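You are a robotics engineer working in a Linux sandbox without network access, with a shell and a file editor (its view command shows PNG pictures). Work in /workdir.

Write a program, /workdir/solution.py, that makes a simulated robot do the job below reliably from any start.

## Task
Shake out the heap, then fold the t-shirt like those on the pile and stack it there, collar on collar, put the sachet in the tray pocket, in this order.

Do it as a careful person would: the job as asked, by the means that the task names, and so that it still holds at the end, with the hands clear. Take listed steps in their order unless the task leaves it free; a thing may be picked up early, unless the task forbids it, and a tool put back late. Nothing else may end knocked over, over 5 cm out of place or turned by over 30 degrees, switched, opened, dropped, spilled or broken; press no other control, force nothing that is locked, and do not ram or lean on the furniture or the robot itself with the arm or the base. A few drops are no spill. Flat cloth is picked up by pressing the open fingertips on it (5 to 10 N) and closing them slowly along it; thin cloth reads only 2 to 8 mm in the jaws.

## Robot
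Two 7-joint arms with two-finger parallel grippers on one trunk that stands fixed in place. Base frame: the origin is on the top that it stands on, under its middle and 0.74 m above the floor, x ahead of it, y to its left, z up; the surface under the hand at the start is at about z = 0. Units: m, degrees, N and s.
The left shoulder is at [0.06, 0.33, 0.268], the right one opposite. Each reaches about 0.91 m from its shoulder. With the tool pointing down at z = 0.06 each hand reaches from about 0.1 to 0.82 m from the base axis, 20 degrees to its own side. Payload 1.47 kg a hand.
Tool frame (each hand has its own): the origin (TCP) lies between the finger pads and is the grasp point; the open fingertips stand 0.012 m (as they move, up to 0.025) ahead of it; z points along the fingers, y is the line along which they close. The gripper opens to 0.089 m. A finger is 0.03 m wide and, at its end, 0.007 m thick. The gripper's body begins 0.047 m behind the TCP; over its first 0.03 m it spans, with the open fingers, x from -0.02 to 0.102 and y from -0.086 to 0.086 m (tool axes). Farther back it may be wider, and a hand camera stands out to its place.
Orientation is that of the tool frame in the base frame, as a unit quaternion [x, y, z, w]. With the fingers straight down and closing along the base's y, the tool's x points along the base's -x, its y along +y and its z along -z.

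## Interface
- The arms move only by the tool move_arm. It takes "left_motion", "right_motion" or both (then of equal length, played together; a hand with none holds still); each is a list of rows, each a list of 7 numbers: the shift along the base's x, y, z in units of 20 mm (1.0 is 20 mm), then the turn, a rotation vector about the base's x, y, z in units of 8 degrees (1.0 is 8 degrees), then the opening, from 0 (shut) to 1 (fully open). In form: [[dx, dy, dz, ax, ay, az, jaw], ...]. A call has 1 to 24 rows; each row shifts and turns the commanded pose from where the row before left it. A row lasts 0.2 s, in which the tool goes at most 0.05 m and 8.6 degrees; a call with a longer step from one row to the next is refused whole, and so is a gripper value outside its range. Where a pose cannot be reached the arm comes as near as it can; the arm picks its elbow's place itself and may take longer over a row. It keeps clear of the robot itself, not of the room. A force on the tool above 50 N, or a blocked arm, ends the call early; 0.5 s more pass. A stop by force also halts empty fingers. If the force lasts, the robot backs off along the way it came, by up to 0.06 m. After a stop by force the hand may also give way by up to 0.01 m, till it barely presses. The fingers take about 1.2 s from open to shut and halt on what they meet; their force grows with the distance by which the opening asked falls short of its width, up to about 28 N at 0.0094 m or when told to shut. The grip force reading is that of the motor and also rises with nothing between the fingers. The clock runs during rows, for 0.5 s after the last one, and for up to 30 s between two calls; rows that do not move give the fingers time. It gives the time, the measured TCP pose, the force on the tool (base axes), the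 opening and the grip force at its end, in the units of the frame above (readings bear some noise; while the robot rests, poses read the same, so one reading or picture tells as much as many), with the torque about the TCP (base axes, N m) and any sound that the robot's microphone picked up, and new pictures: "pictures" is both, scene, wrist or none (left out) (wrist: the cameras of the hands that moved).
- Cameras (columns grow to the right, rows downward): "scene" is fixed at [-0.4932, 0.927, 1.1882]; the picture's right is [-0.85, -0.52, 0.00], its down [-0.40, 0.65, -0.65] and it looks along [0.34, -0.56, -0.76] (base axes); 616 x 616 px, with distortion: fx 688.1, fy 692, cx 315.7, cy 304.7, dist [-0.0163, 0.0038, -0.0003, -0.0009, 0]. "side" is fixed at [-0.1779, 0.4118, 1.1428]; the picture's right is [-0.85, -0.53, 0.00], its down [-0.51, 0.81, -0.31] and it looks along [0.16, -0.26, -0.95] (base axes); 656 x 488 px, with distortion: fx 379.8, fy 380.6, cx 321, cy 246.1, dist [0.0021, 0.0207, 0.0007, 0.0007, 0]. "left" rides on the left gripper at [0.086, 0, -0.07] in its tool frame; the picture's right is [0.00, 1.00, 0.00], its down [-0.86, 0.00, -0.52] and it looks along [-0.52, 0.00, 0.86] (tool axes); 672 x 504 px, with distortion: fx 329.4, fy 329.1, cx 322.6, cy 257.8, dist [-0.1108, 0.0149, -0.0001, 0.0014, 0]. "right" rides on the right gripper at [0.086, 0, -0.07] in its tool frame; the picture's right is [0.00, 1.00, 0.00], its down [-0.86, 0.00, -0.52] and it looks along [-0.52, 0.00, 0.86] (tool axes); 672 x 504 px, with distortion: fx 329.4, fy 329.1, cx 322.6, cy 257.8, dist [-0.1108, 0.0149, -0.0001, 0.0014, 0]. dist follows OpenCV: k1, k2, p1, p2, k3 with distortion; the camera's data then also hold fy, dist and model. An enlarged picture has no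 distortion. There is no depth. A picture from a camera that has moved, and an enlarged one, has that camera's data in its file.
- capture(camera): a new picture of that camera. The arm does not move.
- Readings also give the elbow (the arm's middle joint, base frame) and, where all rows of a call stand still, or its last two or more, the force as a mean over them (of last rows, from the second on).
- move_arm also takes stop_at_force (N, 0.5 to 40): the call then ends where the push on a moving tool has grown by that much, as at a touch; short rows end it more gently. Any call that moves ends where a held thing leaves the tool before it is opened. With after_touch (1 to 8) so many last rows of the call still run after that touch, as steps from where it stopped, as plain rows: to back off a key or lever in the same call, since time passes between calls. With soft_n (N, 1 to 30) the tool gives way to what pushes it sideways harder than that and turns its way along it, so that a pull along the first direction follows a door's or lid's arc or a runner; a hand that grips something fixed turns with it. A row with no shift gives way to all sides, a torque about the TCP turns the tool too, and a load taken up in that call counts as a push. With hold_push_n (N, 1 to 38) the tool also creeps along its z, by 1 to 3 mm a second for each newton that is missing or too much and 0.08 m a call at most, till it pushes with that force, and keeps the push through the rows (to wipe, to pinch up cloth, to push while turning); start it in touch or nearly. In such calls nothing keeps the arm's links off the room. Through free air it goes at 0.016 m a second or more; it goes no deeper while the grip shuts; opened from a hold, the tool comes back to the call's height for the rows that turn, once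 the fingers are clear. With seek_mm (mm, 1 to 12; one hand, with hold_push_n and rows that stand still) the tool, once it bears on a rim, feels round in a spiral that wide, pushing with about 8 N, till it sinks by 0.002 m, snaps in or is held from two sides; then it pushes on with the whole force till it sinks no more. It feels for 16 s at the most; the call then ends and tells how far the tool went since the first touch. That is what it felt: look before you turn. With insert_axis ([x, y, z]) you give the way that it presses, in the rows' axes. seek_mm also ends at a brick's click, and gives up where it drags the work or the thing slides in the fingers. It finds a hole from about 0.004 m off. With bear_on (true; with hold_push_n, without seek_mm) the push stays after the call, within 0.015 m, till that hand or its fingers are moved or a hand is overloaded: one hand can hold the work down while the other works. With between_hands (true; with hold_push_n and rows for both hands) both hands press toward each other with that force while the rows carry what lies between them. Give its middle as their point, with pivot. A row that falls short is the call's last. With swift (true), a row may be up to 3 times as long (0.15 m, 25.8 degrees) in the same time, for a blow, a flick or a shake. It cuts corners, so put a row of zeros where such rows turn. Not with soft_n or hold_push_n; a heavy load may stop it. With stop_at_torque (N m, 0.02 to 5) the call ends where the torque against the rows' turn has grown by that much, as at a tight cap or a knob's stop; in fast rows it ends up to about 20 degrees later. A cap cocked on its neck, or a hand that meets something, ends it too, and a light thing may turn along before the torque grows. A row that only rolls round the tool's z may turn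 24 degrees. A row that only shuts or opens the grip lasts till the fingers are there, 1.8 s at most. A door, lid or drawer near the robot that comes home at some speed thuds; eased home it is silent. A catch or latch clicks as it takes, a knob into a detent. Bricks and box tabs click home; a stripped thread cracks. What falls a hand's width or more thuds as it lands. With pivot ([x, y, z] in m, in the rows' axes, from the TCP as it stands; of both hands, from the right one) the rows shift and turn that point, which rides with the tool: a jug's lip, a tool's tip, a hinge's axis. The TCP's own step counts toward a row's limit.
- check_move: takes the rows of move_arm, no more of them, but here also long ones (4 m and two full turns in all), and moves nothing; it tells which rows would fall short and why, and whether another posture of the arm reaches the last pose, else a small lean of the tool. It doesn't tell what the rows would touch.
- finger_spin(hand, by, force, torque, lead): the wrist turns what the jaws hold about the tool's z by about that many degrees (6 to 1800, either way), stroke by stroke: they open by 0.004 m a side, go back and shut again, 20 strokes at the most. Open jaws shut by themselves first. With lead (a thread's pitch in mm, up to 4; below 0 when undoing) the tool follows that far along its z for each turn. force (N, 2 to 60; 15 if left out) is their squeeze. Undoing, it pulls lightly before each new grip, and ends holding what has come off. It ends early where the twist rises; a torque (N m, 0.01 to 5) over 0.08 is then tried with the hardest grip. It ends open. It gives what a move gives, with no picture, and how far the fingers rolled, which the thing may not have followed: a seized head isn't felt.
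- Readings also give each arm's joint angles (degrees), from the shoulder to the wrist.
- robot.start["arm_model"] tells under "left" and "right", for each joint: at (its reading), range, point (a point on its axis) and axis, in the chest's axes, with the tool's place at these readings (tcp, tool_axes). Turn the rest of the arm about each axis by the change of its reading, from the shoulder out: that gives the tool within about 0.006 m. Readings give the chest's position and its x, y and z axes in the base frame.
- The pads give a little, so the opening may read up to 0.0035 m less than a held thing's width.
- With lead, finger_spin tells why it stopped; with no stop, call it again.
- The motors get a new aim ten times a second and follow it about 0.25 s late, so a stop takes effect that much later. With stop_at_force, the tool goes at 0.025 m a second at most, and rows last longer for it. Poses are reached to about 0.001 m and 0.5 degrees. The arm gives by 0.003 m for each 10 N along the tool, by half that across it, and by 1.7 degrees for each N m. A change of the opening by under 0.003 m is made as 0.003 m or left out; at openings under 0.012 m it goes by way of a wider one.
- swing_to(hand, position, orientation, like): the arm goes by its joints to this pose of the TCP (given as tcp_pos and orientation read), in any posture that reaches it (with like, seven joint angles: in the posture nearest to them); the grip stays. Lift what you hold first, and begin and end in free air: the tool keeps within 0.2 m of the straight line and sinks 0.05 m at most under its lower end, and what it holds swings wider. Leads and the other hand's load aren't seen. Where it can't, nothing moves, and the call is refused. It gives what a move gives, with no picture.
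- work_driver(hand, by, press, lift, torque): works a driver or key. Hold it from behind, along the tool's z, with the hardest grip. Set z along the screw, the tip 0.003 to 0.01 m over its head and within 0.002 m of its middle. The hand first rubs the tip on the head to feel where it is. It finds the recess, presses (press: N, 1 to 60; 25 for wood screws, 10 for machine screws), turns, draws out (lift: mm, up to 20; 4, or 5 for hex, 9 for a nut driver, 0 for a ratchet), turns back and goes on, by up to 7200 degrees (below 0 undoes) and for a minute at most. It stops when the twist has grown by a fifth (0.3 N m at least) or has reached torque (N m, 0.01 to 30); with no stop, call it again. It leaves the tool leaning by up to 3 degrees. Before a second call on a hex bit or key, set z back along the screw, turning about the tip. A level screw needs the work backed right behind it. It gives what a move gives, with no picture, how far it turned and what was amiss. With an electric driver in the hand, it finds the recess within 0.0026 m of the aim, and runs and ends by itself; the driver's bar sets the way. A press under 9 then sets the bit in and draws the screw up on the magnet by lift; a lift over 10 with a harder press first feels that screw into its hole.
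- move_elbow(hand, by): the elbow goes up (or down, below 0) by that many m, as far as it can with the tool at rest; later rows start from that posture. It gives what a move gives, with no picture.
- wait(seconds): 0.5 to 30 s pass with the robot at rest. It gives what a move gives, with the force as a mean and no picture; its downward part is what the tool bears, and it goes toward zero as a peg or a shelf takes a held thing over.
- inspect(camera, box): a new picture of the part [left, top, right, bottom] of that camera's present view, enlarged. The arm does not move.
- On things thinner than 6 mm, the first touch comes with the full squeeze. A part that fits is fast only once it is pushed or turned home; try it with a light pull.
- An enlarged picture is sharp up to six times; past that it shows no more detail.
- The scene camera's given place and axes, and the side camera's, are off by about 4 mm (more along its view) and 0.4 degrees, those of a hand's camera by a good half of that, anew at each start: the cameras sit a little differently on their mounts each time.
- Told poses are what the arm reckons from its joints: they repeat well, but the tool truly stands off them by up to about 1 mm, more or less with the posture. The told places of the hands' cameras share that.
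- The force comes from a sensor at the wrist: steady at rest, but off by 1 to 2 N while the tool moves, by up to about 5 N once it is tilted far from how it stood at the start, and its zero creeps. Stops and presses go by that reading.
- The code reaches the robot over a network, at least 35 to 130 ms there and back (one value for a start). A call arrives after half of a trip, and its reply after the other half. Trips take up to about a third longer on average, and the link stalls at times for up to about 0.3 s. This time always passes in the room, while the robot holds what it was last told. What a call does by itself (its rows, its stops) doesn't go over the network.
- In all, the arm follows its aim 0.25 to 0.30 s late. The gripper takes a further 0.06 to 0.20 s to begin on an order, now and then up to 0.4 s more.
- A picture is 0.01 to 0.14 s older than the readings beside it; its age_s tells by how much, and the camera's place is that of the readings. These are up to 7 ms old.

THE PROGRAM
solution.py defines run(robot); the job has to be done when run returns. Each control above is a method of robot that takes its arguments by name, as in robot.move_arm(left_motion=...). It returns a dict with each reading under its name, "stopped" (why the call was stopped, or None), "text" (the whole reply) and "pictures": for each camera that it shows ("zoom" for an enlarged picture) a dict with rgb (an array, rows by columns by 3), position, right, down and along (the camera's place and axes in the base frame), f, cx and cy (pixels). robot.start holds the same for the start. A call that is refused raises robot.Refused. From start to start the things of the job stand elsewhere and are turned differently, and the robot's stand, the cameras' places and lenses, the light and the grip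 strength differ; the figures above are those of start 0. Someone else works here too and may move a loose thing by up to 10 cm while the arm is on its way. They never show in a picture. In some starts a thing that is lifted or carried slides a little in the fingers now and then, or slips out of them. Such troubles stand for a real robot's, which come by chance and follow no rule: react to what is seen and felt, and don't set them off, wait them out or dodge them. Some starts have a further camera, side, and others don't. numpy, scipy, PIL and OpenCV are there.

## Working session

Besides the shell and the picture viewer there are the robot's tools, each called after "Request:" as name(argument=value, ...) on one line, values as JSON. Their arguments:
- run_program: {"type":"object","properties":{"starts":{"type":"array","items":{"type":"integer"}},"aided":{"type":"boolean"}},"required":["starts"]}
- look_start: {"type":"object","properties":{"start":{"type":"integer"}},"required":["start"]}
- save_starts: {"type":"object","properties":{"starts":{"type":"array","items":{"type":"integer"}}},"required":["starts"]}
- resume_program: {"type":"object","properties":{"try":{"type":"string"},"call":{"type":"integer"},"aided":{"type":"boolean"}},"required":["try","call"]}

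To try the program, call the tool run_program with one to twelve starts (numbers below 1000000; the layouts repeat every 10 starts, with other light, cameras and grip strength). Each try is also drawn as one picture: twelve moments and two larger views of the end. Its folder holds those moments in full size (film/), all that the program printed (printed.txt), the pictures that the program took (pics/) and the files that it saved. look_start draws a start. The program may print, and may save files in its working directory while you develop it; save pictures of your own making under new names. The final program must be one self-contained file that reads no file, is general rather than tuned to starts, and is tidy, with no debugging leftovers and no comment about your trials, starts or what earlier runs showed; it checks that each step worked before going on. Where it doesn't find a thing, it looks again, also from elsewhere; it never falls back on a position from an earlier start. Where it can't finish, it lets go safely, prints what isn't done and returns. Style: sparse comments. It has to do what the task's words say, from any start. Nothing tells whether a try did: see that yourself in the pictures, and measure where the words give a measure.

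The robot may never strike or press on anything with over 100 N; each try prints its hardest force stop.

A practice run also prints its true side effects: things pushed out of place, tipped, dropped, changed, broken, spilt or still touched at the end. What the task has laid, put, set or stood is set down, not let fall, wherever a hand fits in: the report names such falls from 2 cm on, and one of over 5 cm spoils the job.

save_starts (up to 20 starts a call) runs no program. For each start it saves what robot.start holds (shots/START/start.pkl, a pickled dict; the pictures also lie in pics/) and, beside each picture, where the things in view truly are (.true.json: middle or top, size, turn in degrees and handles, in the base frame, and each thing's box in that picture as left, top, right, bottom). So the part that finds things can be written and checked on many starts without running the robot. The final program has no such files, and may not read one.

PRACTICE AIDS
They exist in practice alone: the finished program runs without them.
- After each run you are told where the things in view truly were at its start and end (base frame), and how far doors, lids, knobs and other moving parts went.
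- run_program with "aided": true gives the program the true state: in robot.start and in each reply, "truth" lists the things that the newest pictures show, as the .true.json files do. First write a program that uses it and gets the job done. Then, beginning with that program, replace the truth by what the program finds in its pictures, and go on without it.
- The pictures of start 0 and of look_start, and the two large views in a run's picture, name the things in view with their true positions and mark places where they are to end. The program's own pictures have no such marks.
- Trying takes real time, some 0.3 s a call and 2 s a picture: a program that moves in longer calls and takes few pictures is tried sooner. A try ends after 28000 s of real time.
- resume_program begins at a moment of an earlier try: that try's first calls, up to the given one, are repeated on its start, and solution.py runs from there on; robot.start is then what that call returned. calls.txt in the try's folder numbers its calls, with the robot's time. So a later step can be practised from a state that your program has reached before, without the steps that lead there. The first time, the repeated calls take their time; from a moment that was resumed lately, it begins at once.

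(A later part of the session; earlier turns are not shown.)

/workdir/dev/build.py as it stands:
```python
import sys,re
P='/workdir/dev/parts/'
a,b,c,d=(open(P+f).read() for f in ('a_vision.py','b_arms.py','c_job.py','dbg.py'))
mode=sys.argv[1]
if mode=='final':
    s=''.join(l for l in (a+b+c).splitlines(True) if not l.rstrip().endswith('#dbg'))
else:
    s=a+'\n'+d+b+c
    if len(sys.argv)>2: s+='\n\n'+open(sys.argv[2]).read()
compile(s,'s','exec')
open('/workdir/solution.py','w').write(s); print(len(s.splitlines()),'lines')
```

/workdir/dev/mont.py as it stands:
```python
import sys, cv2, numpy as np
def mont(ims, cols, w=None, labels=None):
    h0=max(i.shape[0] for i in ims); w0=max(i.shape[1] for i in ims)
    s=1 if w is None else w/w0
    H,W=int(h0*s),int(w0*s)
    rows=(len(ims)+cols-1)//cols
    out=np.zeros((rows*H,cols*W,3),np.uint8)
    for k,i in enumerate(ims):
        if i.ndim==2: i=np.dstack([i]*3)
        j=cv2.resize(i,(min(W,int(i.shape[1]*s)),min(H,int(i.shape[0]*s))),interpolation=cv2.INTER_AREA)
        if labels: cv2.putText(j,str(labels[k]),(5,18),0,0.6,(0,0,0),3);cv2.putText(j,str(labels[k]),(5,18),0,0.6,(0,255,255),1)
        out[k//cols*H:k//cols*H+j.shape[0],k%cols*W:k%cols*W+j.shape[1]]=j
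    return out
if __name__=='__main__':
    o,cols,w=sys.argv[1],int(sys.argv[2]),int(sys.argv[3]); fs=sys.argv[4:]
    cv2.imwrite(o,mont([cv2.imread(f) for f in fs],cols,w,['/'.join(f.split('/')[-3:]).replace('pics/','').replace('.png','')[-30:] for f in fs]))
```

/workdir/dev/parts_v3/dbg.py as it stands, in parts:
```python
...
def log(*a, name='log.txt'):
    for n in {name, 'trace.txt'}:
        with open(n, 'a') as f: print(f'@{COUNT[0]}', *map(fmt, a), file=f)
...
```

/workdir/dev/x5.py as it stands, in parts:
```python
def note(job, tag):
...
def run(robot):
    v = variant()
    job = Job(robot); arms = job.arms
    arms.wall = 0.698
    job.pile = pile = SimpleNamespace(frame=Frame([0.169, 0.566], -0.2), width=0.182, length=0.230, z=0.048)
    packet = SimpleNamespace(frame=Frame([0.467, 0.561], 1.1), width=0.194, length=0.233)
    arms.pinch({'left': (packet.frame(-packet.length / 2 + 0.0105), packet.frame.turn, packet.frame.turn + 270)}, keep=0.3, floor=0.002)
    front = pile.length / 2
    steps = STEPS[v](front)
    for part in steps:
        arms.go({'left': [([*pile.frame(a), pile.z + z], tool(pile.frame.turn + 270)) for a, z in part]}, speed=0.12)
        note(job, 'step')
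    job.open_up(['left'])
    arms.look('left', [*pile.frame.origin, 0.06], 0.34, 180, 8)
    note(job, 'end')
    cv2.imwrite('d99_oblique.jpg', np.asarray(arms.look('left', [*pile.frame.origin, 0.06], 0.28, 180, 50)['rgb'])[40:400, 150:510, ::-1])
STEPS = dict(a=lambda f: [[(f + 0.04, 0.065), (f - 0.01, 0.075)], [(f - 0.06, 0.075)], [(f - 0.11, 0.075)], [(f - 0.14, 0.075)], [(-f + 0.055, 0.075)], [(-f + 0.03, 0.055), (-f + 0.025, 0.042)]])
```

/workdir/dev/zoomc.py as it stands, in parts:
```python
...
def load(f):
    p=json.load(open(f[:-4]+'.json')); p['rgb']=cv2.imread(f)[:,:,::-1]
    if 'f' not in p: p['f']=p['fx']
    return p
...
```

```bash
cd /workdir; cut -c1-250 runs/034_*/log.txt; python - <<'E'
import cv2,glob,sys
sys.path.insert(0,'dev')
from mont import mont
fs=sorted(glob.glob('runs/034_*/c*.jpg'))+glob.glob('runs/034_*/d99*.jpg')
cv2.imwrite('view/a.jpg',mont([cv2.convertScaleAbs(cv2.imread(f),alpha=1.4) for f in fs],4,480,[f[-7:-4] for f in fs]))
E
```

```text
@0 variant a
@5 step shirt [[0.236, 0.031, 0.013], [0.226, -0.031, 0.003]] neck [0.283 0.006] 0.002 top 0.113
@5 step {centre: [0.174, 0.565, 0.039], size: [0.189, 0.229, 0.021], yaw: -92.000, tilt: 0, foot_top_z: [0.029, 0.050]}
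@5 step {centre: [0.181, 0.565, 0.018], size: [0.189, 0.229, 0.021], yaw: -93.000, tilt: 0, foot_top_z: [0.006, 0.030]}
@5 step hand [ 0.104 -0.001] 0.121 [0.200, -0.700, -0.600]
@7 step shirt [[0.199, 0.031, 0.013], [0.187, -0.030, 0.004]] neck [0.244 0.006] 0.002 top 0.114
@7 step {centre: [0.174, 0.565, 0.039], size: [0.189, 0.229, 0.021], yaw: -92.000, tilt: 0, foot_top_z: [0.029, 0.050]}
@7 step {centre: [0.181, 0.565, 0.018], size: [0.189, 0.229, 0.021], yaw: -93.000, tilt: 0, foot_top_z: [0.006, 0.030]}
@7 step hand [ 0.056 -0.   ] 0.123 [0.600, -0.400, 0.100]
@9 step shirt [[0.159, 0.030, 0.011], [0.144, -0.029, 0.005]] neck [0.187 0.006] 0.002 top 0.115
@9 step {centre: [0.155, 0.565, 0.039], size: [0.189, 0.229, 0.021], yaw: -91.000, tilt: 0, foot_top_z: [0.029, 0.050]}
@9 step {centre: [0.176, 0.565, 0.018], size: [0.189, 0.229, 0.021], yaw: -93.000, tilt: 0, foot_top_z: [0.006, 0.030]}
@9 step hand [0.005 0.   ] 0.123 [0.300, -0.600, -0.200]
@11 step shirt [[0.137, 0.029, 0.023], [0.123, -0.028, 0.020]] neck [0.152 0.007] 0.003 top 0.114
@11 step {centre: [0.143, 0.565, 0.039], size: [0.189, 0.229, 0.021], yaw: -91.000, tilt: 0, foot_top_z: [0.029, 0.050]}
@11 step {centre: [0.171, 0.565, 0.018], size: [0.189, 0.229, 0.021], yaw: -93.000, tilt: 0, foot_top_z: [0.006, 0.030]}
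@11 step hand [-0.024  0.   ] 0.123 [0.500, -0.500, -0.200]
@13 step shirt [[0.108, 0.031, 0.049], [0.094, -0.029, 0.043]] neck [0.124 0.007] 0.024 top 0.115
@13 step {centre: [0.143, 0.565, 0.039], size: [0.189, 0.229, 0.021], yaw: -91.000, tilt: 0, foot_top_z: [0.029, 0.050]}
@13 step {centre: [0.171, 0.565, 0.018], size: [0.189, 0.229, 0.021], yaw: -93.000, tilt: 0, foot_top_z: [0.006, 0.030]}
@13 step hand [-0.06 -0.  ] 0.123 [0.500, -0.700, 0.000]
@15 step shirt [[0.087, 0.029, 0.060], [0.077, -0.028, 0.053]] neck [0.11  0.006] 0.036 top 0.092
@15 step {centre: [0.143, 0.565, 0.039], size: [0.189, 0.229, 0.021], yaw: -91.000, tilt: 0, foot_top_z: [0.029, 0.050]}
@15 step {centre: [0.171, 0.565, 0.018], size: [0.189, 0.229, 0.021], yaw: -93.000, tilt: 0, foot_top_z: [0.006, 0.030]}
@15 step hand [-0.089  0.   ] 0.090 [1.000, -0.500, 0.200]
@20 end shirt [[0.087, 0.030, 0.060], [0.077, -0.028, 0.053]] neck [0.11  0.006] 0.036 top 0.086
@20 end {centre: [0.143, 0.565, 0.039], size: [0.189, 0.229, 0.021], yaw: -91.000, tilt: 0, foot_top_z: [0.029, 0.050]}
@20 end {centre: [0.171, 0.565, 0.018], size: [0.189, 0.229, 0.021], yaw: -93.000, tilt: 0, foot_top_z: [0.006, 0.030]}
@20 end hand [-0.004  0.   ] 0.299 [0.600, -1.000, 0.500]
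```

View /workdir/view/a.jpg

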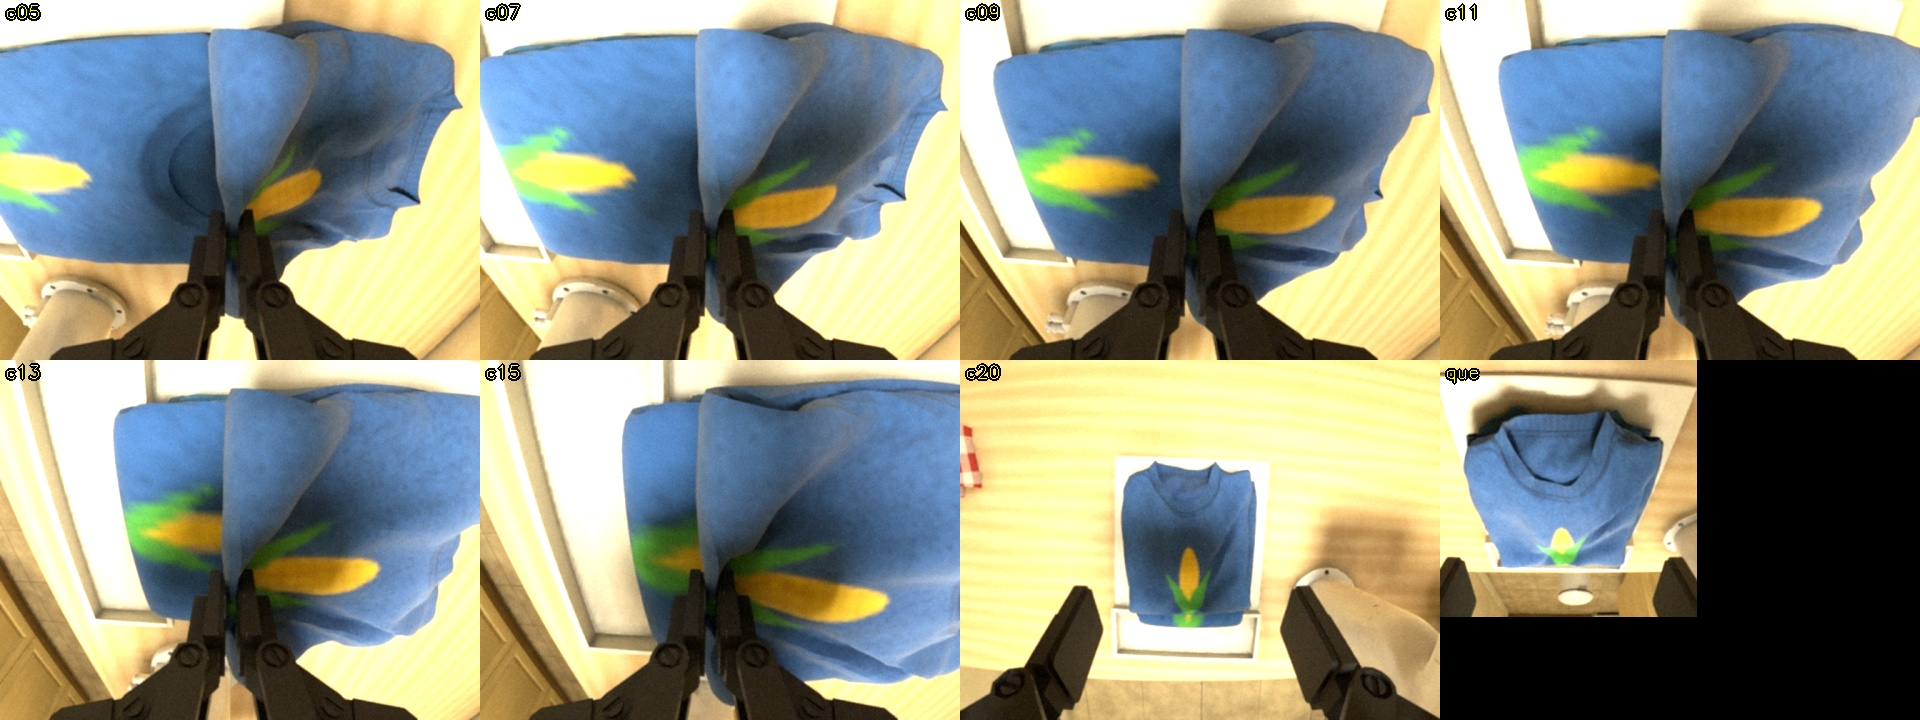

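```bash
cd /workdir && python - <<'E'
s=open('dev/x5.py').read()
i=s.index('STEPS = dict(')
s=s[:i]+'''STEPS = dict(b=lambda f: [[(f + 0.05, 0.065), (f, 0.1), (f - 0.06, 0.115), (f - 0.11, 0.115), (-f + 0.075, 0.1), (-f + 0.045, 0.075), (-f + 0.03, 0.055), (-f + 0.025, 0.042)]],
 c=lambda f: [[(f + 0.05, 0.075), (f, 0.125), (f - 0.05, 0.155), (f - 0.1, 0.16), (-f + 0.09, 0.14), (-f + 0.055, 0.1), (-f + 0.03, 0.058), (-f + 0.025, 0.042)]])
'''
s=s.replace("        note(job, 'step')\n","")
open('dev/x5.py','w').write(s)
E
python dev/build.py dev dev/x5.py && echo "b c" > dev/queue.txt
```

```text
1195 lines
```

Request:
resume_program(try="025_start72", call=124, aided=true)

```text
start 72: the program ran to its end; ended at 269 s after 11 calls; force stops 0; side effects: none; picture: runs/035_start72/film.png
truly, at the start (base frame, m): blue t-shirt middle [0.322, -0.241, 0.028], its own corners (two of the hem, then the upper outer ends) [[0.263, -0.212, 0.002], [0.276, -0.303, 0.002], [0.301, -0.335, 0.001], [0.293, -0.152, 0.001]], the middle of its top edge [0.417, -0.279, 0.002], 20% lying open; sachet middle [0.063, -0.142, 0.011], turned -123.0 degrees; tray pocket top [0.008, 0.574, 0.008], turned 88.0 degrees; crank wheel middle [0.434, 0.2, 0.775], turned -90.0 degrees; lid board middle [0.519, 0.135, 0.746], turned -90.0 degrees
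truly, at the end (base frame, m): blue t-shirt middle [0.166, 0.564, 0.063], its own corners (two of the hem, then the upper outer ends) [[0.253, 0.59, 0.062], [0.243, 0.532, 0.054], [0.217, 0.574, 0.055], [0.134, 0.605, 0.056]], the middle of its top edge [0.286, 0.561, 0.059], 27% lying open; sachet middle [0.063, -0.142, 0.011], turned -123.0 degrees; tray pocket top [0.008, 0.574, 0.008], turned 88.0 degrees; folded t-shirt middle [0.174, 0.565, 0.039], turned -92.0 degrees; folded t-shirt middle [0.181, 0.565, 0.018], turned -93.0 degrees; linen tray middle [0.132, 0.569, 0.013], turned -92.0 degrees
variant b
```

Request:
resume_program(try="025_start72", call=124, aided=true)

```text
start 72: the program ran to its end; ended at 271 s after 11 calls; force stops 0; side effects: none; picture: runs/036_start72/film.png
truly, at the start (base frame, m): blue t-shirt middle [0.322, -0.241, 0.028], its own corners (two of the hem, then the upper outer ends) [[0.263, -0.212, 0.002], [0.276, -0.303, 0.002], [0.301, -0.335, 0.001], [0.293, -0.152, 0.001]], the middle of its top edge [0.417, -0.279, 0.002], 20% lying open; sachet middle [0.063, -0.142, 0.011], turned -123.0 degrees; tray pocket top [0.008, 0.574, 0.008], turned 88.0 degrees; crank wheel middle [0.434, 0.2, 0.775], turned -90.0 degrees; lid board middle [0.519, 0.135, 0.746], turned -90.0 degrees
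truly, at the end (base frame, m): blue t-shirt middle [0.167, 0.566, 0.063], its own corners (two of the hem, then the upper outer ends) [[0.255, 0.595, 0.061], [0.243, 0.533, 0.053], [0.219, 0.576, 0.055], [0.132, 0.605, 0.056]], the middle of its top edge [0.288, 0.571, 0.051], 28% lying open; sachet middle [0.063, -0.142, 0.011], turned -123.0 degrees; tray pocket top [0.008, 0.574, 0.008], turned 88.0 degrees; folded t-shirt middle [0.174, 0.565, 0.039], turned -92.0 degrees; folded t-shirt middle [0.181, 0.565, 0.018], turned -93.0 degrees; linen tray middle [0.132, 0.569, 0.013], turned -92.0 degrees
variant c
```

```bash
cd /workdir; cut -c1-130 runs/03[56]_*/log.txt; python - <<'E'
import cv2,glob,sys
sys.path.insert(0,'dev')
from mont import mont
ims=[];lab=[]
for d in sorted(glob.glob('runs/03[456]_*')):
    ims+=[cv2.imread(sorted(glob.glob(d+'/c*.jpg'))[-1])[110:410,180:480],cv2.imread(d+'/d99_oblique.jpg')]; lab+=[d[5:8]]*2
cv2.imwrite('view/a.jpg',mont([cv2.convertScaleAbs(i,alpha=1.4) for i in ims],6,330,lab))
E
```

```text
@0 variant b
@9 end shirt [[0.084, 0.024, 0.062], [0.074, -0.034, 0.054]] neck [ 0.117 -0.005] 0.059 top 0.086
@9 end {centre: [0.174, 0.565, 0.039], size: [0.189, 0.229, 0.021], yaw: -92.000, tilt: 0, foot_top_z: [0.029, 0.050]}
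@9 end {centre: [0.181, 0.565, 0.018], size: [0.189, 0.229, 0.021], yaw: -93.000, tilt: 0, foot_top_z: [0.006, 0.030]}
@9 end hand [-0.004 -0.   ] 0.299 [0.400, -1.500, 0.200]
@0 variant c
@9 end shirt [[0.086, 0.029, 0.061], [0.074, -0.033, 0.053]] neck [0.119 0.005] 0.051 top 0.086
@9 end {centre: [0.174, 0.565, 0.039], size: [0.189, 0.229, 0.021], yaw: -92.000, tilt: 0, foot_top_z: [0.029, 0.050]}
@9 end {centre: [0.181, 0.565, 0.018], size: [0.189, 0.229, 0.021], yaw: -93.000, tilt: 0, foot_top_z: [0.006, 0.030]}
@9 end hand [-0.003 -0.   ] 0.299 [0.400, -1.200, 0.400]
```

View /workdir/view/a.jpg

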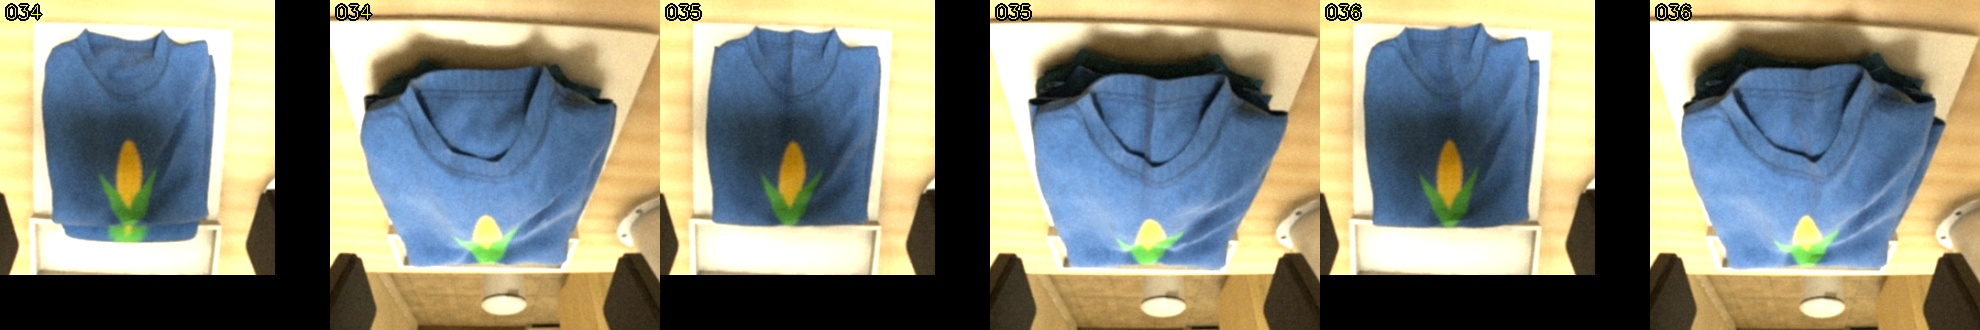

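```bash
cd /workdir && grep -l "left the tool" runs/*/trace.txt | tr '\n' ' '; echo; grep -h "left the tool" -B3 runs/0{0,1,20,21,22,23,24,25}*/trace.txt 2>/dev/null | cut -c1-150 | tail -30; python - <<'E'
import json,glob,re
import numpy as np
T={}
for k in range(10):
    for f in glob.glob(f'shots/{k}/pics/*.true.json')+glob.glob(f'shots/{k}/*.true.json'):
        d=json.load(open(f)); d=d if isinstance(d,list) else d.get('things',d)
        for t in d:
            if 'folded' in t['name'] and t['centre'][2]>0.03: T[k]=t
for d in sorted(glob.glob('runs/02[59]_*')):
    k=int(d[-1]); l=[x for x in open(d+'/log.txt') if 'd01 pile' in x][0]
    v=[float(x) for x in re.findall(r'-?\d+\.\d*',l.split('pile')[1])]
    if k in T: print(d[-11:], np.round(np.array(v[:2])-T[k]['centre'][:2],3), round(v[2]-(T[k]['yaw']+90),1), v[3:6])
E
```

```text
runs/025_start73/trace.txt runs/027_start77/trace.txt runs/030_start77/trace.txt 
@53 move_arm t=116.3 real=32.9
     l [0.258, 0.1698, 0.495] w=0.0059 g=2.6 F=[-0.1, -0.5, -0.3] q=[26, -32, 7, 100, 4, 112, 123]
     r [0.2587, -0.109, 0.4961] w=0.0035 g=21.3 F=[-0.2, -0.3, -0.5] q=[34, -25, 8, 95, 4, 110, 133]
@54 move_arm t=118.3 real=14.6 STOP=stopped in row 4 (left hand): the held thing left the tool; the commanded pose is now the measured one
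     l [0.2586, 0.2012, 0.4963] w=0.0 g=15.9 F=[-0.3, -0.3, 0.1] q=[25, -35, 4, 102, 2, 113, 119]
     r [0.2593, -0.1407, 0.4966] w=0.0035 g=20.8 F=[-0.2, -0.6, -0.2] q=[33, -29, 6, 98, 3, 111, 129]
@54 FAILED stopped in row 4 (left hand): the held thing left the tool; the commanded pose is now the measured one
```

```bash
cd /workdir; ls; ls dev dev/parts; wc -l dev/parts/*; cat dev/build.py; cat dev/parts/b_arms.py
```

```text
dev
pics
runs
shots
solution.py
start0
view
dev:
base.py
build.py
clr.py
dm.py
ends.py
exp.py
fake.py
fits.pkl
geo.py
hemfit.py
hemfit2.py
kin.py
mk.sh
mkset.py
mont.py
nosachet.py
or.py
parts
parts_v1
parts_v2
parts_v3
queue.lock
queue.txt
replay.py
seq.py
set020.pkl
sh.py
smoke.py
sq.py
t1.py
tow.py
tp.py
truth0.json
truth1.json
truth2.json
truth3.json
truth4.json
truth5.json
truth6.json
truth7.json
truth8.json
truth9.json
x1.py
x2.py
x3.py
x4.py
x5.py
zoomc.py

dev/parts:
a_vision.py
b_arms.py
c_job.py
dbg.py
  332 dev/parts/a_vision.py
  276 dev/parts/b_arms.py
  512 dev/parts/c_job.py
   45 dev/parts/dbg.py
 1165 total
import sys,re
P='/workdir/dev/parts/'
a,b,c,d=(open(P+f).read() for f in ('a_vision.py','b_arms.py','c_job.py','dbg.py'))
mode=sys.argv[1]
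if mode=='final':
    s=''.join(l for l in (a+b+c).splitlines(True) if not l.rstrip().endswith('#dbg'))
else:
    s=a+'\n'+d+b+c
    if len(sys.argv)>2: s+='\n\n'+open(sys.argv[2]).read()
compile(s,'s','exec')
open('/workdir/solution.py','w').write(s); print(len(s.splitlines()),'lines')


# ---------------------------------------------------------------- arms

def tool(yaw, pitch=0.0, roll=0.0):
    """Fingers down, closing across the yaw, camera behind it; pitch and roll tip the fingers along and across the yaw."""
    return Rot.from_euler('ZYX', [yaw, -pitch, roll], degrees=True) * Rot.from_quat([0, 1, 0, 0])


class Chain:
    """Kinematics of one arm, used to choose its posture."""

    def __init__(self, start, hand):
        model, chest = start['arm_model'][hand], np.array(start['chest position'])
        self.rest, self.range, self.side = np.array(model['at']), np.array(model['range']), SIDE[hand]
        self.points, self.tcp = np.array(model['point']) + chest, np.array(model['tcp']) + chest
        self.axes = np.array(model['axis']) / np.linalg.norm(model['axis'], axis=1)[:, None]
        self.tool = Rot.from_matrix(np.array(model['tool_axes']).T).as_matrix()

    def forward(self, joints):
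        turn, shift, points, axes = np.eye(3), np.zeros(3), [], []
        steps = Rot.from_rotvec(self.axes * np.radians(joints - self.rest)[:, None]).as_matrix()
        for point, axis, step in zip(self.points, self.axes, steps):
            points.append(turn @ point + shift)
            axes.append(turn @ axis)
            shift, turn = shift + turn @ (point - step @ point), turn @ step
        return turn @ self.tcp + shift, turn @ self.tool, np.array(points), np.array(axes)

    def balls(self, joints):
        """The arm and its open gripper as balls: their middles and radii."""
        tcp, turn, points, _ = self.forward(joints)
        spine = np.vstack([points[[0, 2, 3, 5, 6]], tcp - 0.09 * turn[:, 2]])
        arm = np.linspace(spine[:-1], spine[1:], 8).reshape(-1, 3)
        hand = tcp + np.array([[0.08, 0, -0.08], [0, 0.06, -0.07], [0, -0.06, -0.07], [0, 0.035, -0.01], [0, -0.035, -0.01]]) @ turn.T
        return np.vstack([arm, hand]), np.r_[[0.05] * len(arm), [0.03] * len(hand)]

    def solve(self, position, orientation, swivel=0.0):
        """Elbow-up joint angles for a pose, and by how much they miss it."""
        goal, found = orientation.as_matrix(), []
        bearing = -self.side * heading(position - 0.2 * goal[:, 2] - self.points[0])
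        for roll in (0, -120, 120):
            joints = np.array([bearing, -10, 0, 110, 0, 70, roll])
            for _ in range(60):
                tcp, turn, points, axes = self.forward(joints)
                error = np.r_[position - tcp, 0.3 * Rot.from_matrix(goal @ turn.T).as_rotvec(),
                              0.01 * np.radians(swivel - joints[2])]
                jacobian = np.vstack([np.cross(axes, tcp - points).T, 0.3 * axes.T, 0.01 * np.eye(7)[2]])
                step = np.degrees(np.linalg.solve(jacobian.T @ jacobian + 1e-5 * np.eye(7), jacobian.T @ error))
                step *= min(1, 20 / (abs(step).max() + 1e-9))
                joints = np.clip(joints + step, self.range[:, 0] + 2, self.range[:, 1] - 2)
                if abs(step).max() < 0.02:
                    break
            found.append((joints, np.linalg.norm(error[:6])))
        return min(found, key=lambda f: f[1] + 2e-6 * abs(f[0][[4, 6]]).sum())


class Arms:
    def __init__(self, robot):
        self.robot, self.now, self.wall = robot, robot.start, np.inf
        start = robot.start
        if 'arm_model' not in start: start = pickle.load(open('/workdir/shots/4/start.pkl', 'rb'))  #dbg
        self.chains = {hand: Chain(start, hand) for hand in SIDE}
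        self.jaw = {hand: self.width(hand) for hand in SIDE}

    def call(self, name, **arguments):
        t0 = time.time()  #dbg
        if COUNT[0] > BUDGET[0]: raise SystemExit('call budget')  #dbg
        try:
            reply = getattr(self.robot, name)(**arguments)
        except self.robot.Refused as refusal:
            log('refused', name, arguments.get('hand'), arguments.get('position'), str(refusal)[:150])  #dbg
            if 'may have moved' in str(refusal):
                self.now = self.robot.wait(seconds=0.5)
            raise Failed(str(refusal)) from None
        trace(name, arguments, reply, time.time() - t0)  #dbg
        if 'left_tcp_pos' in reply:
            self.now = reply
        return reply

    def position(self, hand):
        return np.array(self.now[hand + '_tcp_pos'])

    def orientation(self, hand):
        return Rot.from_quat(self.now[hand + '_orientation'])

    def width(self, hand):
        return self.now[hand + '_gripper_width']

    def joints(self, hand):
        return np.array(self.now[hand + '_joint angles'])

    def gap(self, joints):
        """The room between the arms at these joint angles."""
        (left, r), (right, s) = (self.chains[hand].balls(joints[hand]) for hand in SIDE)
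        return (np.linalg.norm(left[:, None] - right, axis=2) - r[:, None] - s).min()

    def polar(self, hand, at, yaw=None):
        """Bearing and distance of a place from the arm's base, and the wrist's twist for a yaw there (0 to 360)."""
        if yaw is None:
            yaw = heading(-self.orientation(hand).apply([1, 0, 0]))
        offset = at[:2] - self.chains[hand].points[0, :2]
        return np.array([heading(offset), np.linalg.norm(offset), (yaw - heading(offset)) % 360])

    def holds(self, hand):
        return self.jaw[hand] < 0.001 < self.width(hand)

    def check_hold(self, hands):
        for hand in hands:
            if not self.holds(hand):
                raise Failed(f'the {hand} hand holds nothing')

    def off_wall(self, position, orientation, jaw):
        """The position, drawn back as far as the gripper needs to clear the wall."""
        half = 0.066 + 0.24 * jaw
        body = [[x, side * y, z] for x, y, z in ((0.106, 0.025, -0.08), (0.02, half, -0.06), (-0.02, half, -0.06), (-0.06, 0, -0.15))
                for side in (1, -1)]
        return np.array([min(position[0], self.wall - 0.004 - orientation.apply(body)[:, 0].max()), *position[1:]])

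    @staticmethod
    def motion(rows):
        rows = np.array(rows) / [0.02, 0.02, 0.02, 8, 8, 8, OPEN]
        rows[:, 6] = rows[:, 6].clip(0, 1)
        return rows.tolist()

    def play(self, rows, **options):
        """Rows of (shift in m, turn in degrees, opening in m) for each hand; tells whether an asked-for touch ended them."""
        for first in range(0, len(next(iter(rows.values()))), 24):
            motions = {hand + '_motion': self.motion(r[first:first + 24]) for hand, r in rows.items()}
            stopped = self.call('move_arm', **motions, pictures='none', **options)['stopped']
            self.jaw.update({hand: motions[hand + '_motion'][-1][6] * OPEN for hand in rows})
            if stopped and 'as was asked' in stopped:
                return True
            if stopped:
                raise Failed(stopped)
        return False

    def plan(self, paths, speed, turn):
        """Rows through each hand's way points (position, orientation, opening); what is None or left out stays."""
        here = {hand: (self.position(hand), self.orientation(hand), self.jaw[hand]) for hand in paths}
        rows = {hand: [] for hand in paths}
        for points in zip(*paths.values()):
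            there, steps = {}, {}
            for hand, point in zip(paths, points):
                position, orientation, jaw = (old if new is None else new for old, new in zip(here[hand], (*point, None, None)))
                position = self.off_wall(position, orientation, max(jaw, here[hand][2]))
                there[hand] = position, orientation, jaw
                steps[hand] = np.r_[position - here[hand][0], (orientation * here[hand][1].inv()).as_rotvec(degrees=True)]
            seconds = max(max(np.linalg.norm(s[:3]) / speed, np.linalg.norm(s[3:]) / turn) for s in steps.values())
            count = max(1, int(np.ceil(seconds / 0.2)))
            for hand in paths:
                rows[hand] += [[*steps[hand] / count, jaw] for jaw in np.linspace(here[hand][2], there[hand][2], count + 1)[1:]]
            here = there
        return rows, {hand: here[hand][0] for hand in paths}

    def go(self, paths, speed=0.24, **options):
        rows, ends = self.plan(paths, speed, 42)
        touched = self.play(rows, **options)
        if not touched and any(np.linalg.norm(self.position(hand) - ends[hand]) > 0.015 for hand in paths):
            raise Failed('a hand fell short of its place')
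        return touched

    def can_go(self, hand, path):
        rows = self.motion(self.plan({hand: path}, 2.0, 600)[0][hand])
        return 'every row is in reach' in self.call('check_move', **{hand + '_motion': rows})['text']

    def reaches(self, hand, position, orientation):
        return self.chains[hand].solve(np.array(position), orientation)[1] < 0.002

    def stands(self, hand, position, orientation, swivel=0.0):
        return np.linalg.norm(position - self.position(hand)) + 0.1 * (orientation * self.orientation(hand).inv()).magnitude() < 0.006

    def posture(self, hand, position, orientation, swivel=0.0):
        return self.chains[hand].solve(np.array(position), orientation, swivel)[0]

    def swing(self, hand, position, orientation, swivel=0.0):
        if self.stands(hand, position, orientation):
            return
        reply = self.call('swing_to', hand=hand, position=[float(x) for x in position], orientation=orientation.as_quat().tolist(),
                          like=self.posture(hand, position, orientation, swivel).tolist())
        if reply['stopped']:
            raise Failed(reply['stopped'])

    @staticmethod
    def aside(hand):
        return [0.33, 0.3 * SIDE[hand] + 0.05, 0.27], tool(OUTSIDE[hand])

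    def park(self, hand):
        self.swing(hand, *self.aside(hand))

    def room(self, hand, pose):
        """By how much a swing keeps farther from the other arm than a safe gap, or than the gap it starts with."""
        here = {each: self.joints(each) for each in SIDE}
        gaps = [self.gap({**here, hand: joints}) for joints in np.linspace(here[hand], self.posture(hand, *pose), 12)]
        return min(gaps) - min(0.055, gaps[0] - 0.005)

    def place(self, poses):
        """Swings the hands to their poses; where the other arm is in the first one's way, it makes room."""
        rooms = {hand: self.room(hand, pose) for hand, pose in poses.items()}
        first = next((hand for hand in poses if rooms[hand] > 0), max(poses, key=rooms.get))
        if rooms[first] < min(-0.008, self.room(OTHER[first], self.aside(OTHER[first]))):
            log('park for', first, rooms)  #dbg
            self.park(OTHER[first])
        try:
            self.swing(first, *poses[first])
        except Failed:
            self.park(OTHER[first])
            self.swing(first, *poses[first])
        if OTHER[first] in poses:
            if self.room(OTHER[first], poses[OTHER[first]]) < -0.045: log('tight', self.room(OTHER[first], poses[OTHER[first]]))  #dbg
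            self.swing(OTHER[first], *poses[OTHER[first]])

    @staticmethod
    def viewpoint(target, distance, yaw=180, tilt=0):
        """The pose in which the hand's camera looks at the target, tipped from straight down toward the yaw."""
        orientation = tool(yaw, tilt - 31.2)
        return np.array(target) - orientation.apply(np.array([-0.518, 0, 0.855]) * distance + [0.086, 0, -0.07]), orientation

    def picture(self, hand):
        return dict(self.call('capture', camera=hand)['pictures'][hand], holding=self.jaw[hand] < OPEN - 0.005)

    def look(self, hand, *view):
        self.place({hand: self.viewpoint(*view)})
        return self.picture(hand)

    def rise(self, hands, floor=0.0):
        """Straight up, then open and back from the wall."""
        paths = {}
        for hand in hands:
            x, y, z = self.position(hand)
            paths[hand] = [([x, y, max(z, floor + 0.11)],), ([min(x, 0.5), y, max(z, floor + 0.16)], None, OPEN)]
        self.play(self.plan(paths, 0.24, 42)[0])

    def can_pinch(self, grips):
        joints = {hand: self.posture(hand, [*at, 0.06], tool(yaw)) for hand, (at, _, yaw) in grips.items()}
        return all(0.23 < self.polar(hand, at)[1] < 0.715 for hand, (at, _, _) in grips.items()) and self.gap(joints) > -0.003

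    def pinch(self, grips, opening=0.045, keep=1.0, floor=0.0, swivel=None):
        """Picks up cloth with each hand at (place, direction into the cloth, yaw).

        With keep at 1 the inner finger stays where it is and the outer one gathers the edge toward it.
        """
        turns = {hand: tool(yaw, 0, 3 * np.sin(np.radians(inward - yaw))) for hand, (_, inward, yaw) in grips.items()}
        self.place({hand: ([min(at[0], 0.54), at[1], floor + 0.15], turns[hand], (swivel or {}).get(hand, 0))
                    for hand, (at, _, _) in grips.items()})
        for deeper in (0, 0.01):
            paths, rows = {}, {}
            for hand, (at, inward, _) in grips.items():
                at, step = at + deeper * unit(inward), unit(inward) * max(keep * (opening - 0.004) / 12, 0.0002)
                paths[hand] = [([*at, floor + 0.085], turns[hand], opening), ([*at, floor + 0.031],)]
                rows[hand] = ([[0] * 6 + [opening]] * 2 + [[*step, 0, 0, 0, 0, jaw] for jaw in np.linspace(opening, 0, 7)[1:]]
                              + [[0] * 7])
            self.go(paths)
            self.play(rows, hold_push_n=6)
            grips = {hand: grips[hand] for hand in grips if not self.holds(hand)}
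            if not grips:
                return
        raise Failed('the cloth was not picked up')

    def press(self, places, opening, thickness):
        """Presses the fingertips of each hand on cloth at (place, yaw)."""
        self.place({hand: ([min(at[0], 0.54), at[1], 0.15], tool(yaw)) for hand, (at, yaw) in places.items()})
        tips = 0.025 - 0.013 * (opening / OPEN) ** 2
        self.go({hand: [([*at, 0.085], None, opening), ([*at, thickness + tips + 0.003],)] for hand, (at, _) in places.items()})
        self.play({hand: [[0] * 6 + [opening]] * 8 for hand in places}, hold_push_n=6)

    def slide(self, paths, **options):
        """Slides pressed-on cloth along the table through each hand's (place, yaw), and lifts the hands."""
        paths = {hand: [([*at, self.position(hand)[2]], tool(yaw)) for at, yaw in path] for hand, path in paths.items()}
        self.play(self.plan(paths, 0.14, 25)[0], **options)
        self.rise(paths)

    def release(self, slides, gap, floor=0.0):
        """Opens a little and draws the fingers out level, which smooths the gathered cloth."""
        self.go({hand: [(None, None, self.width(hand) + gap)] for hand in slides})
        self.go({hand: [(self.position(hand) + slide,)] for hand, slide in slides.items()}, speed=0.08)
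        self.rise(slides, floor)
```

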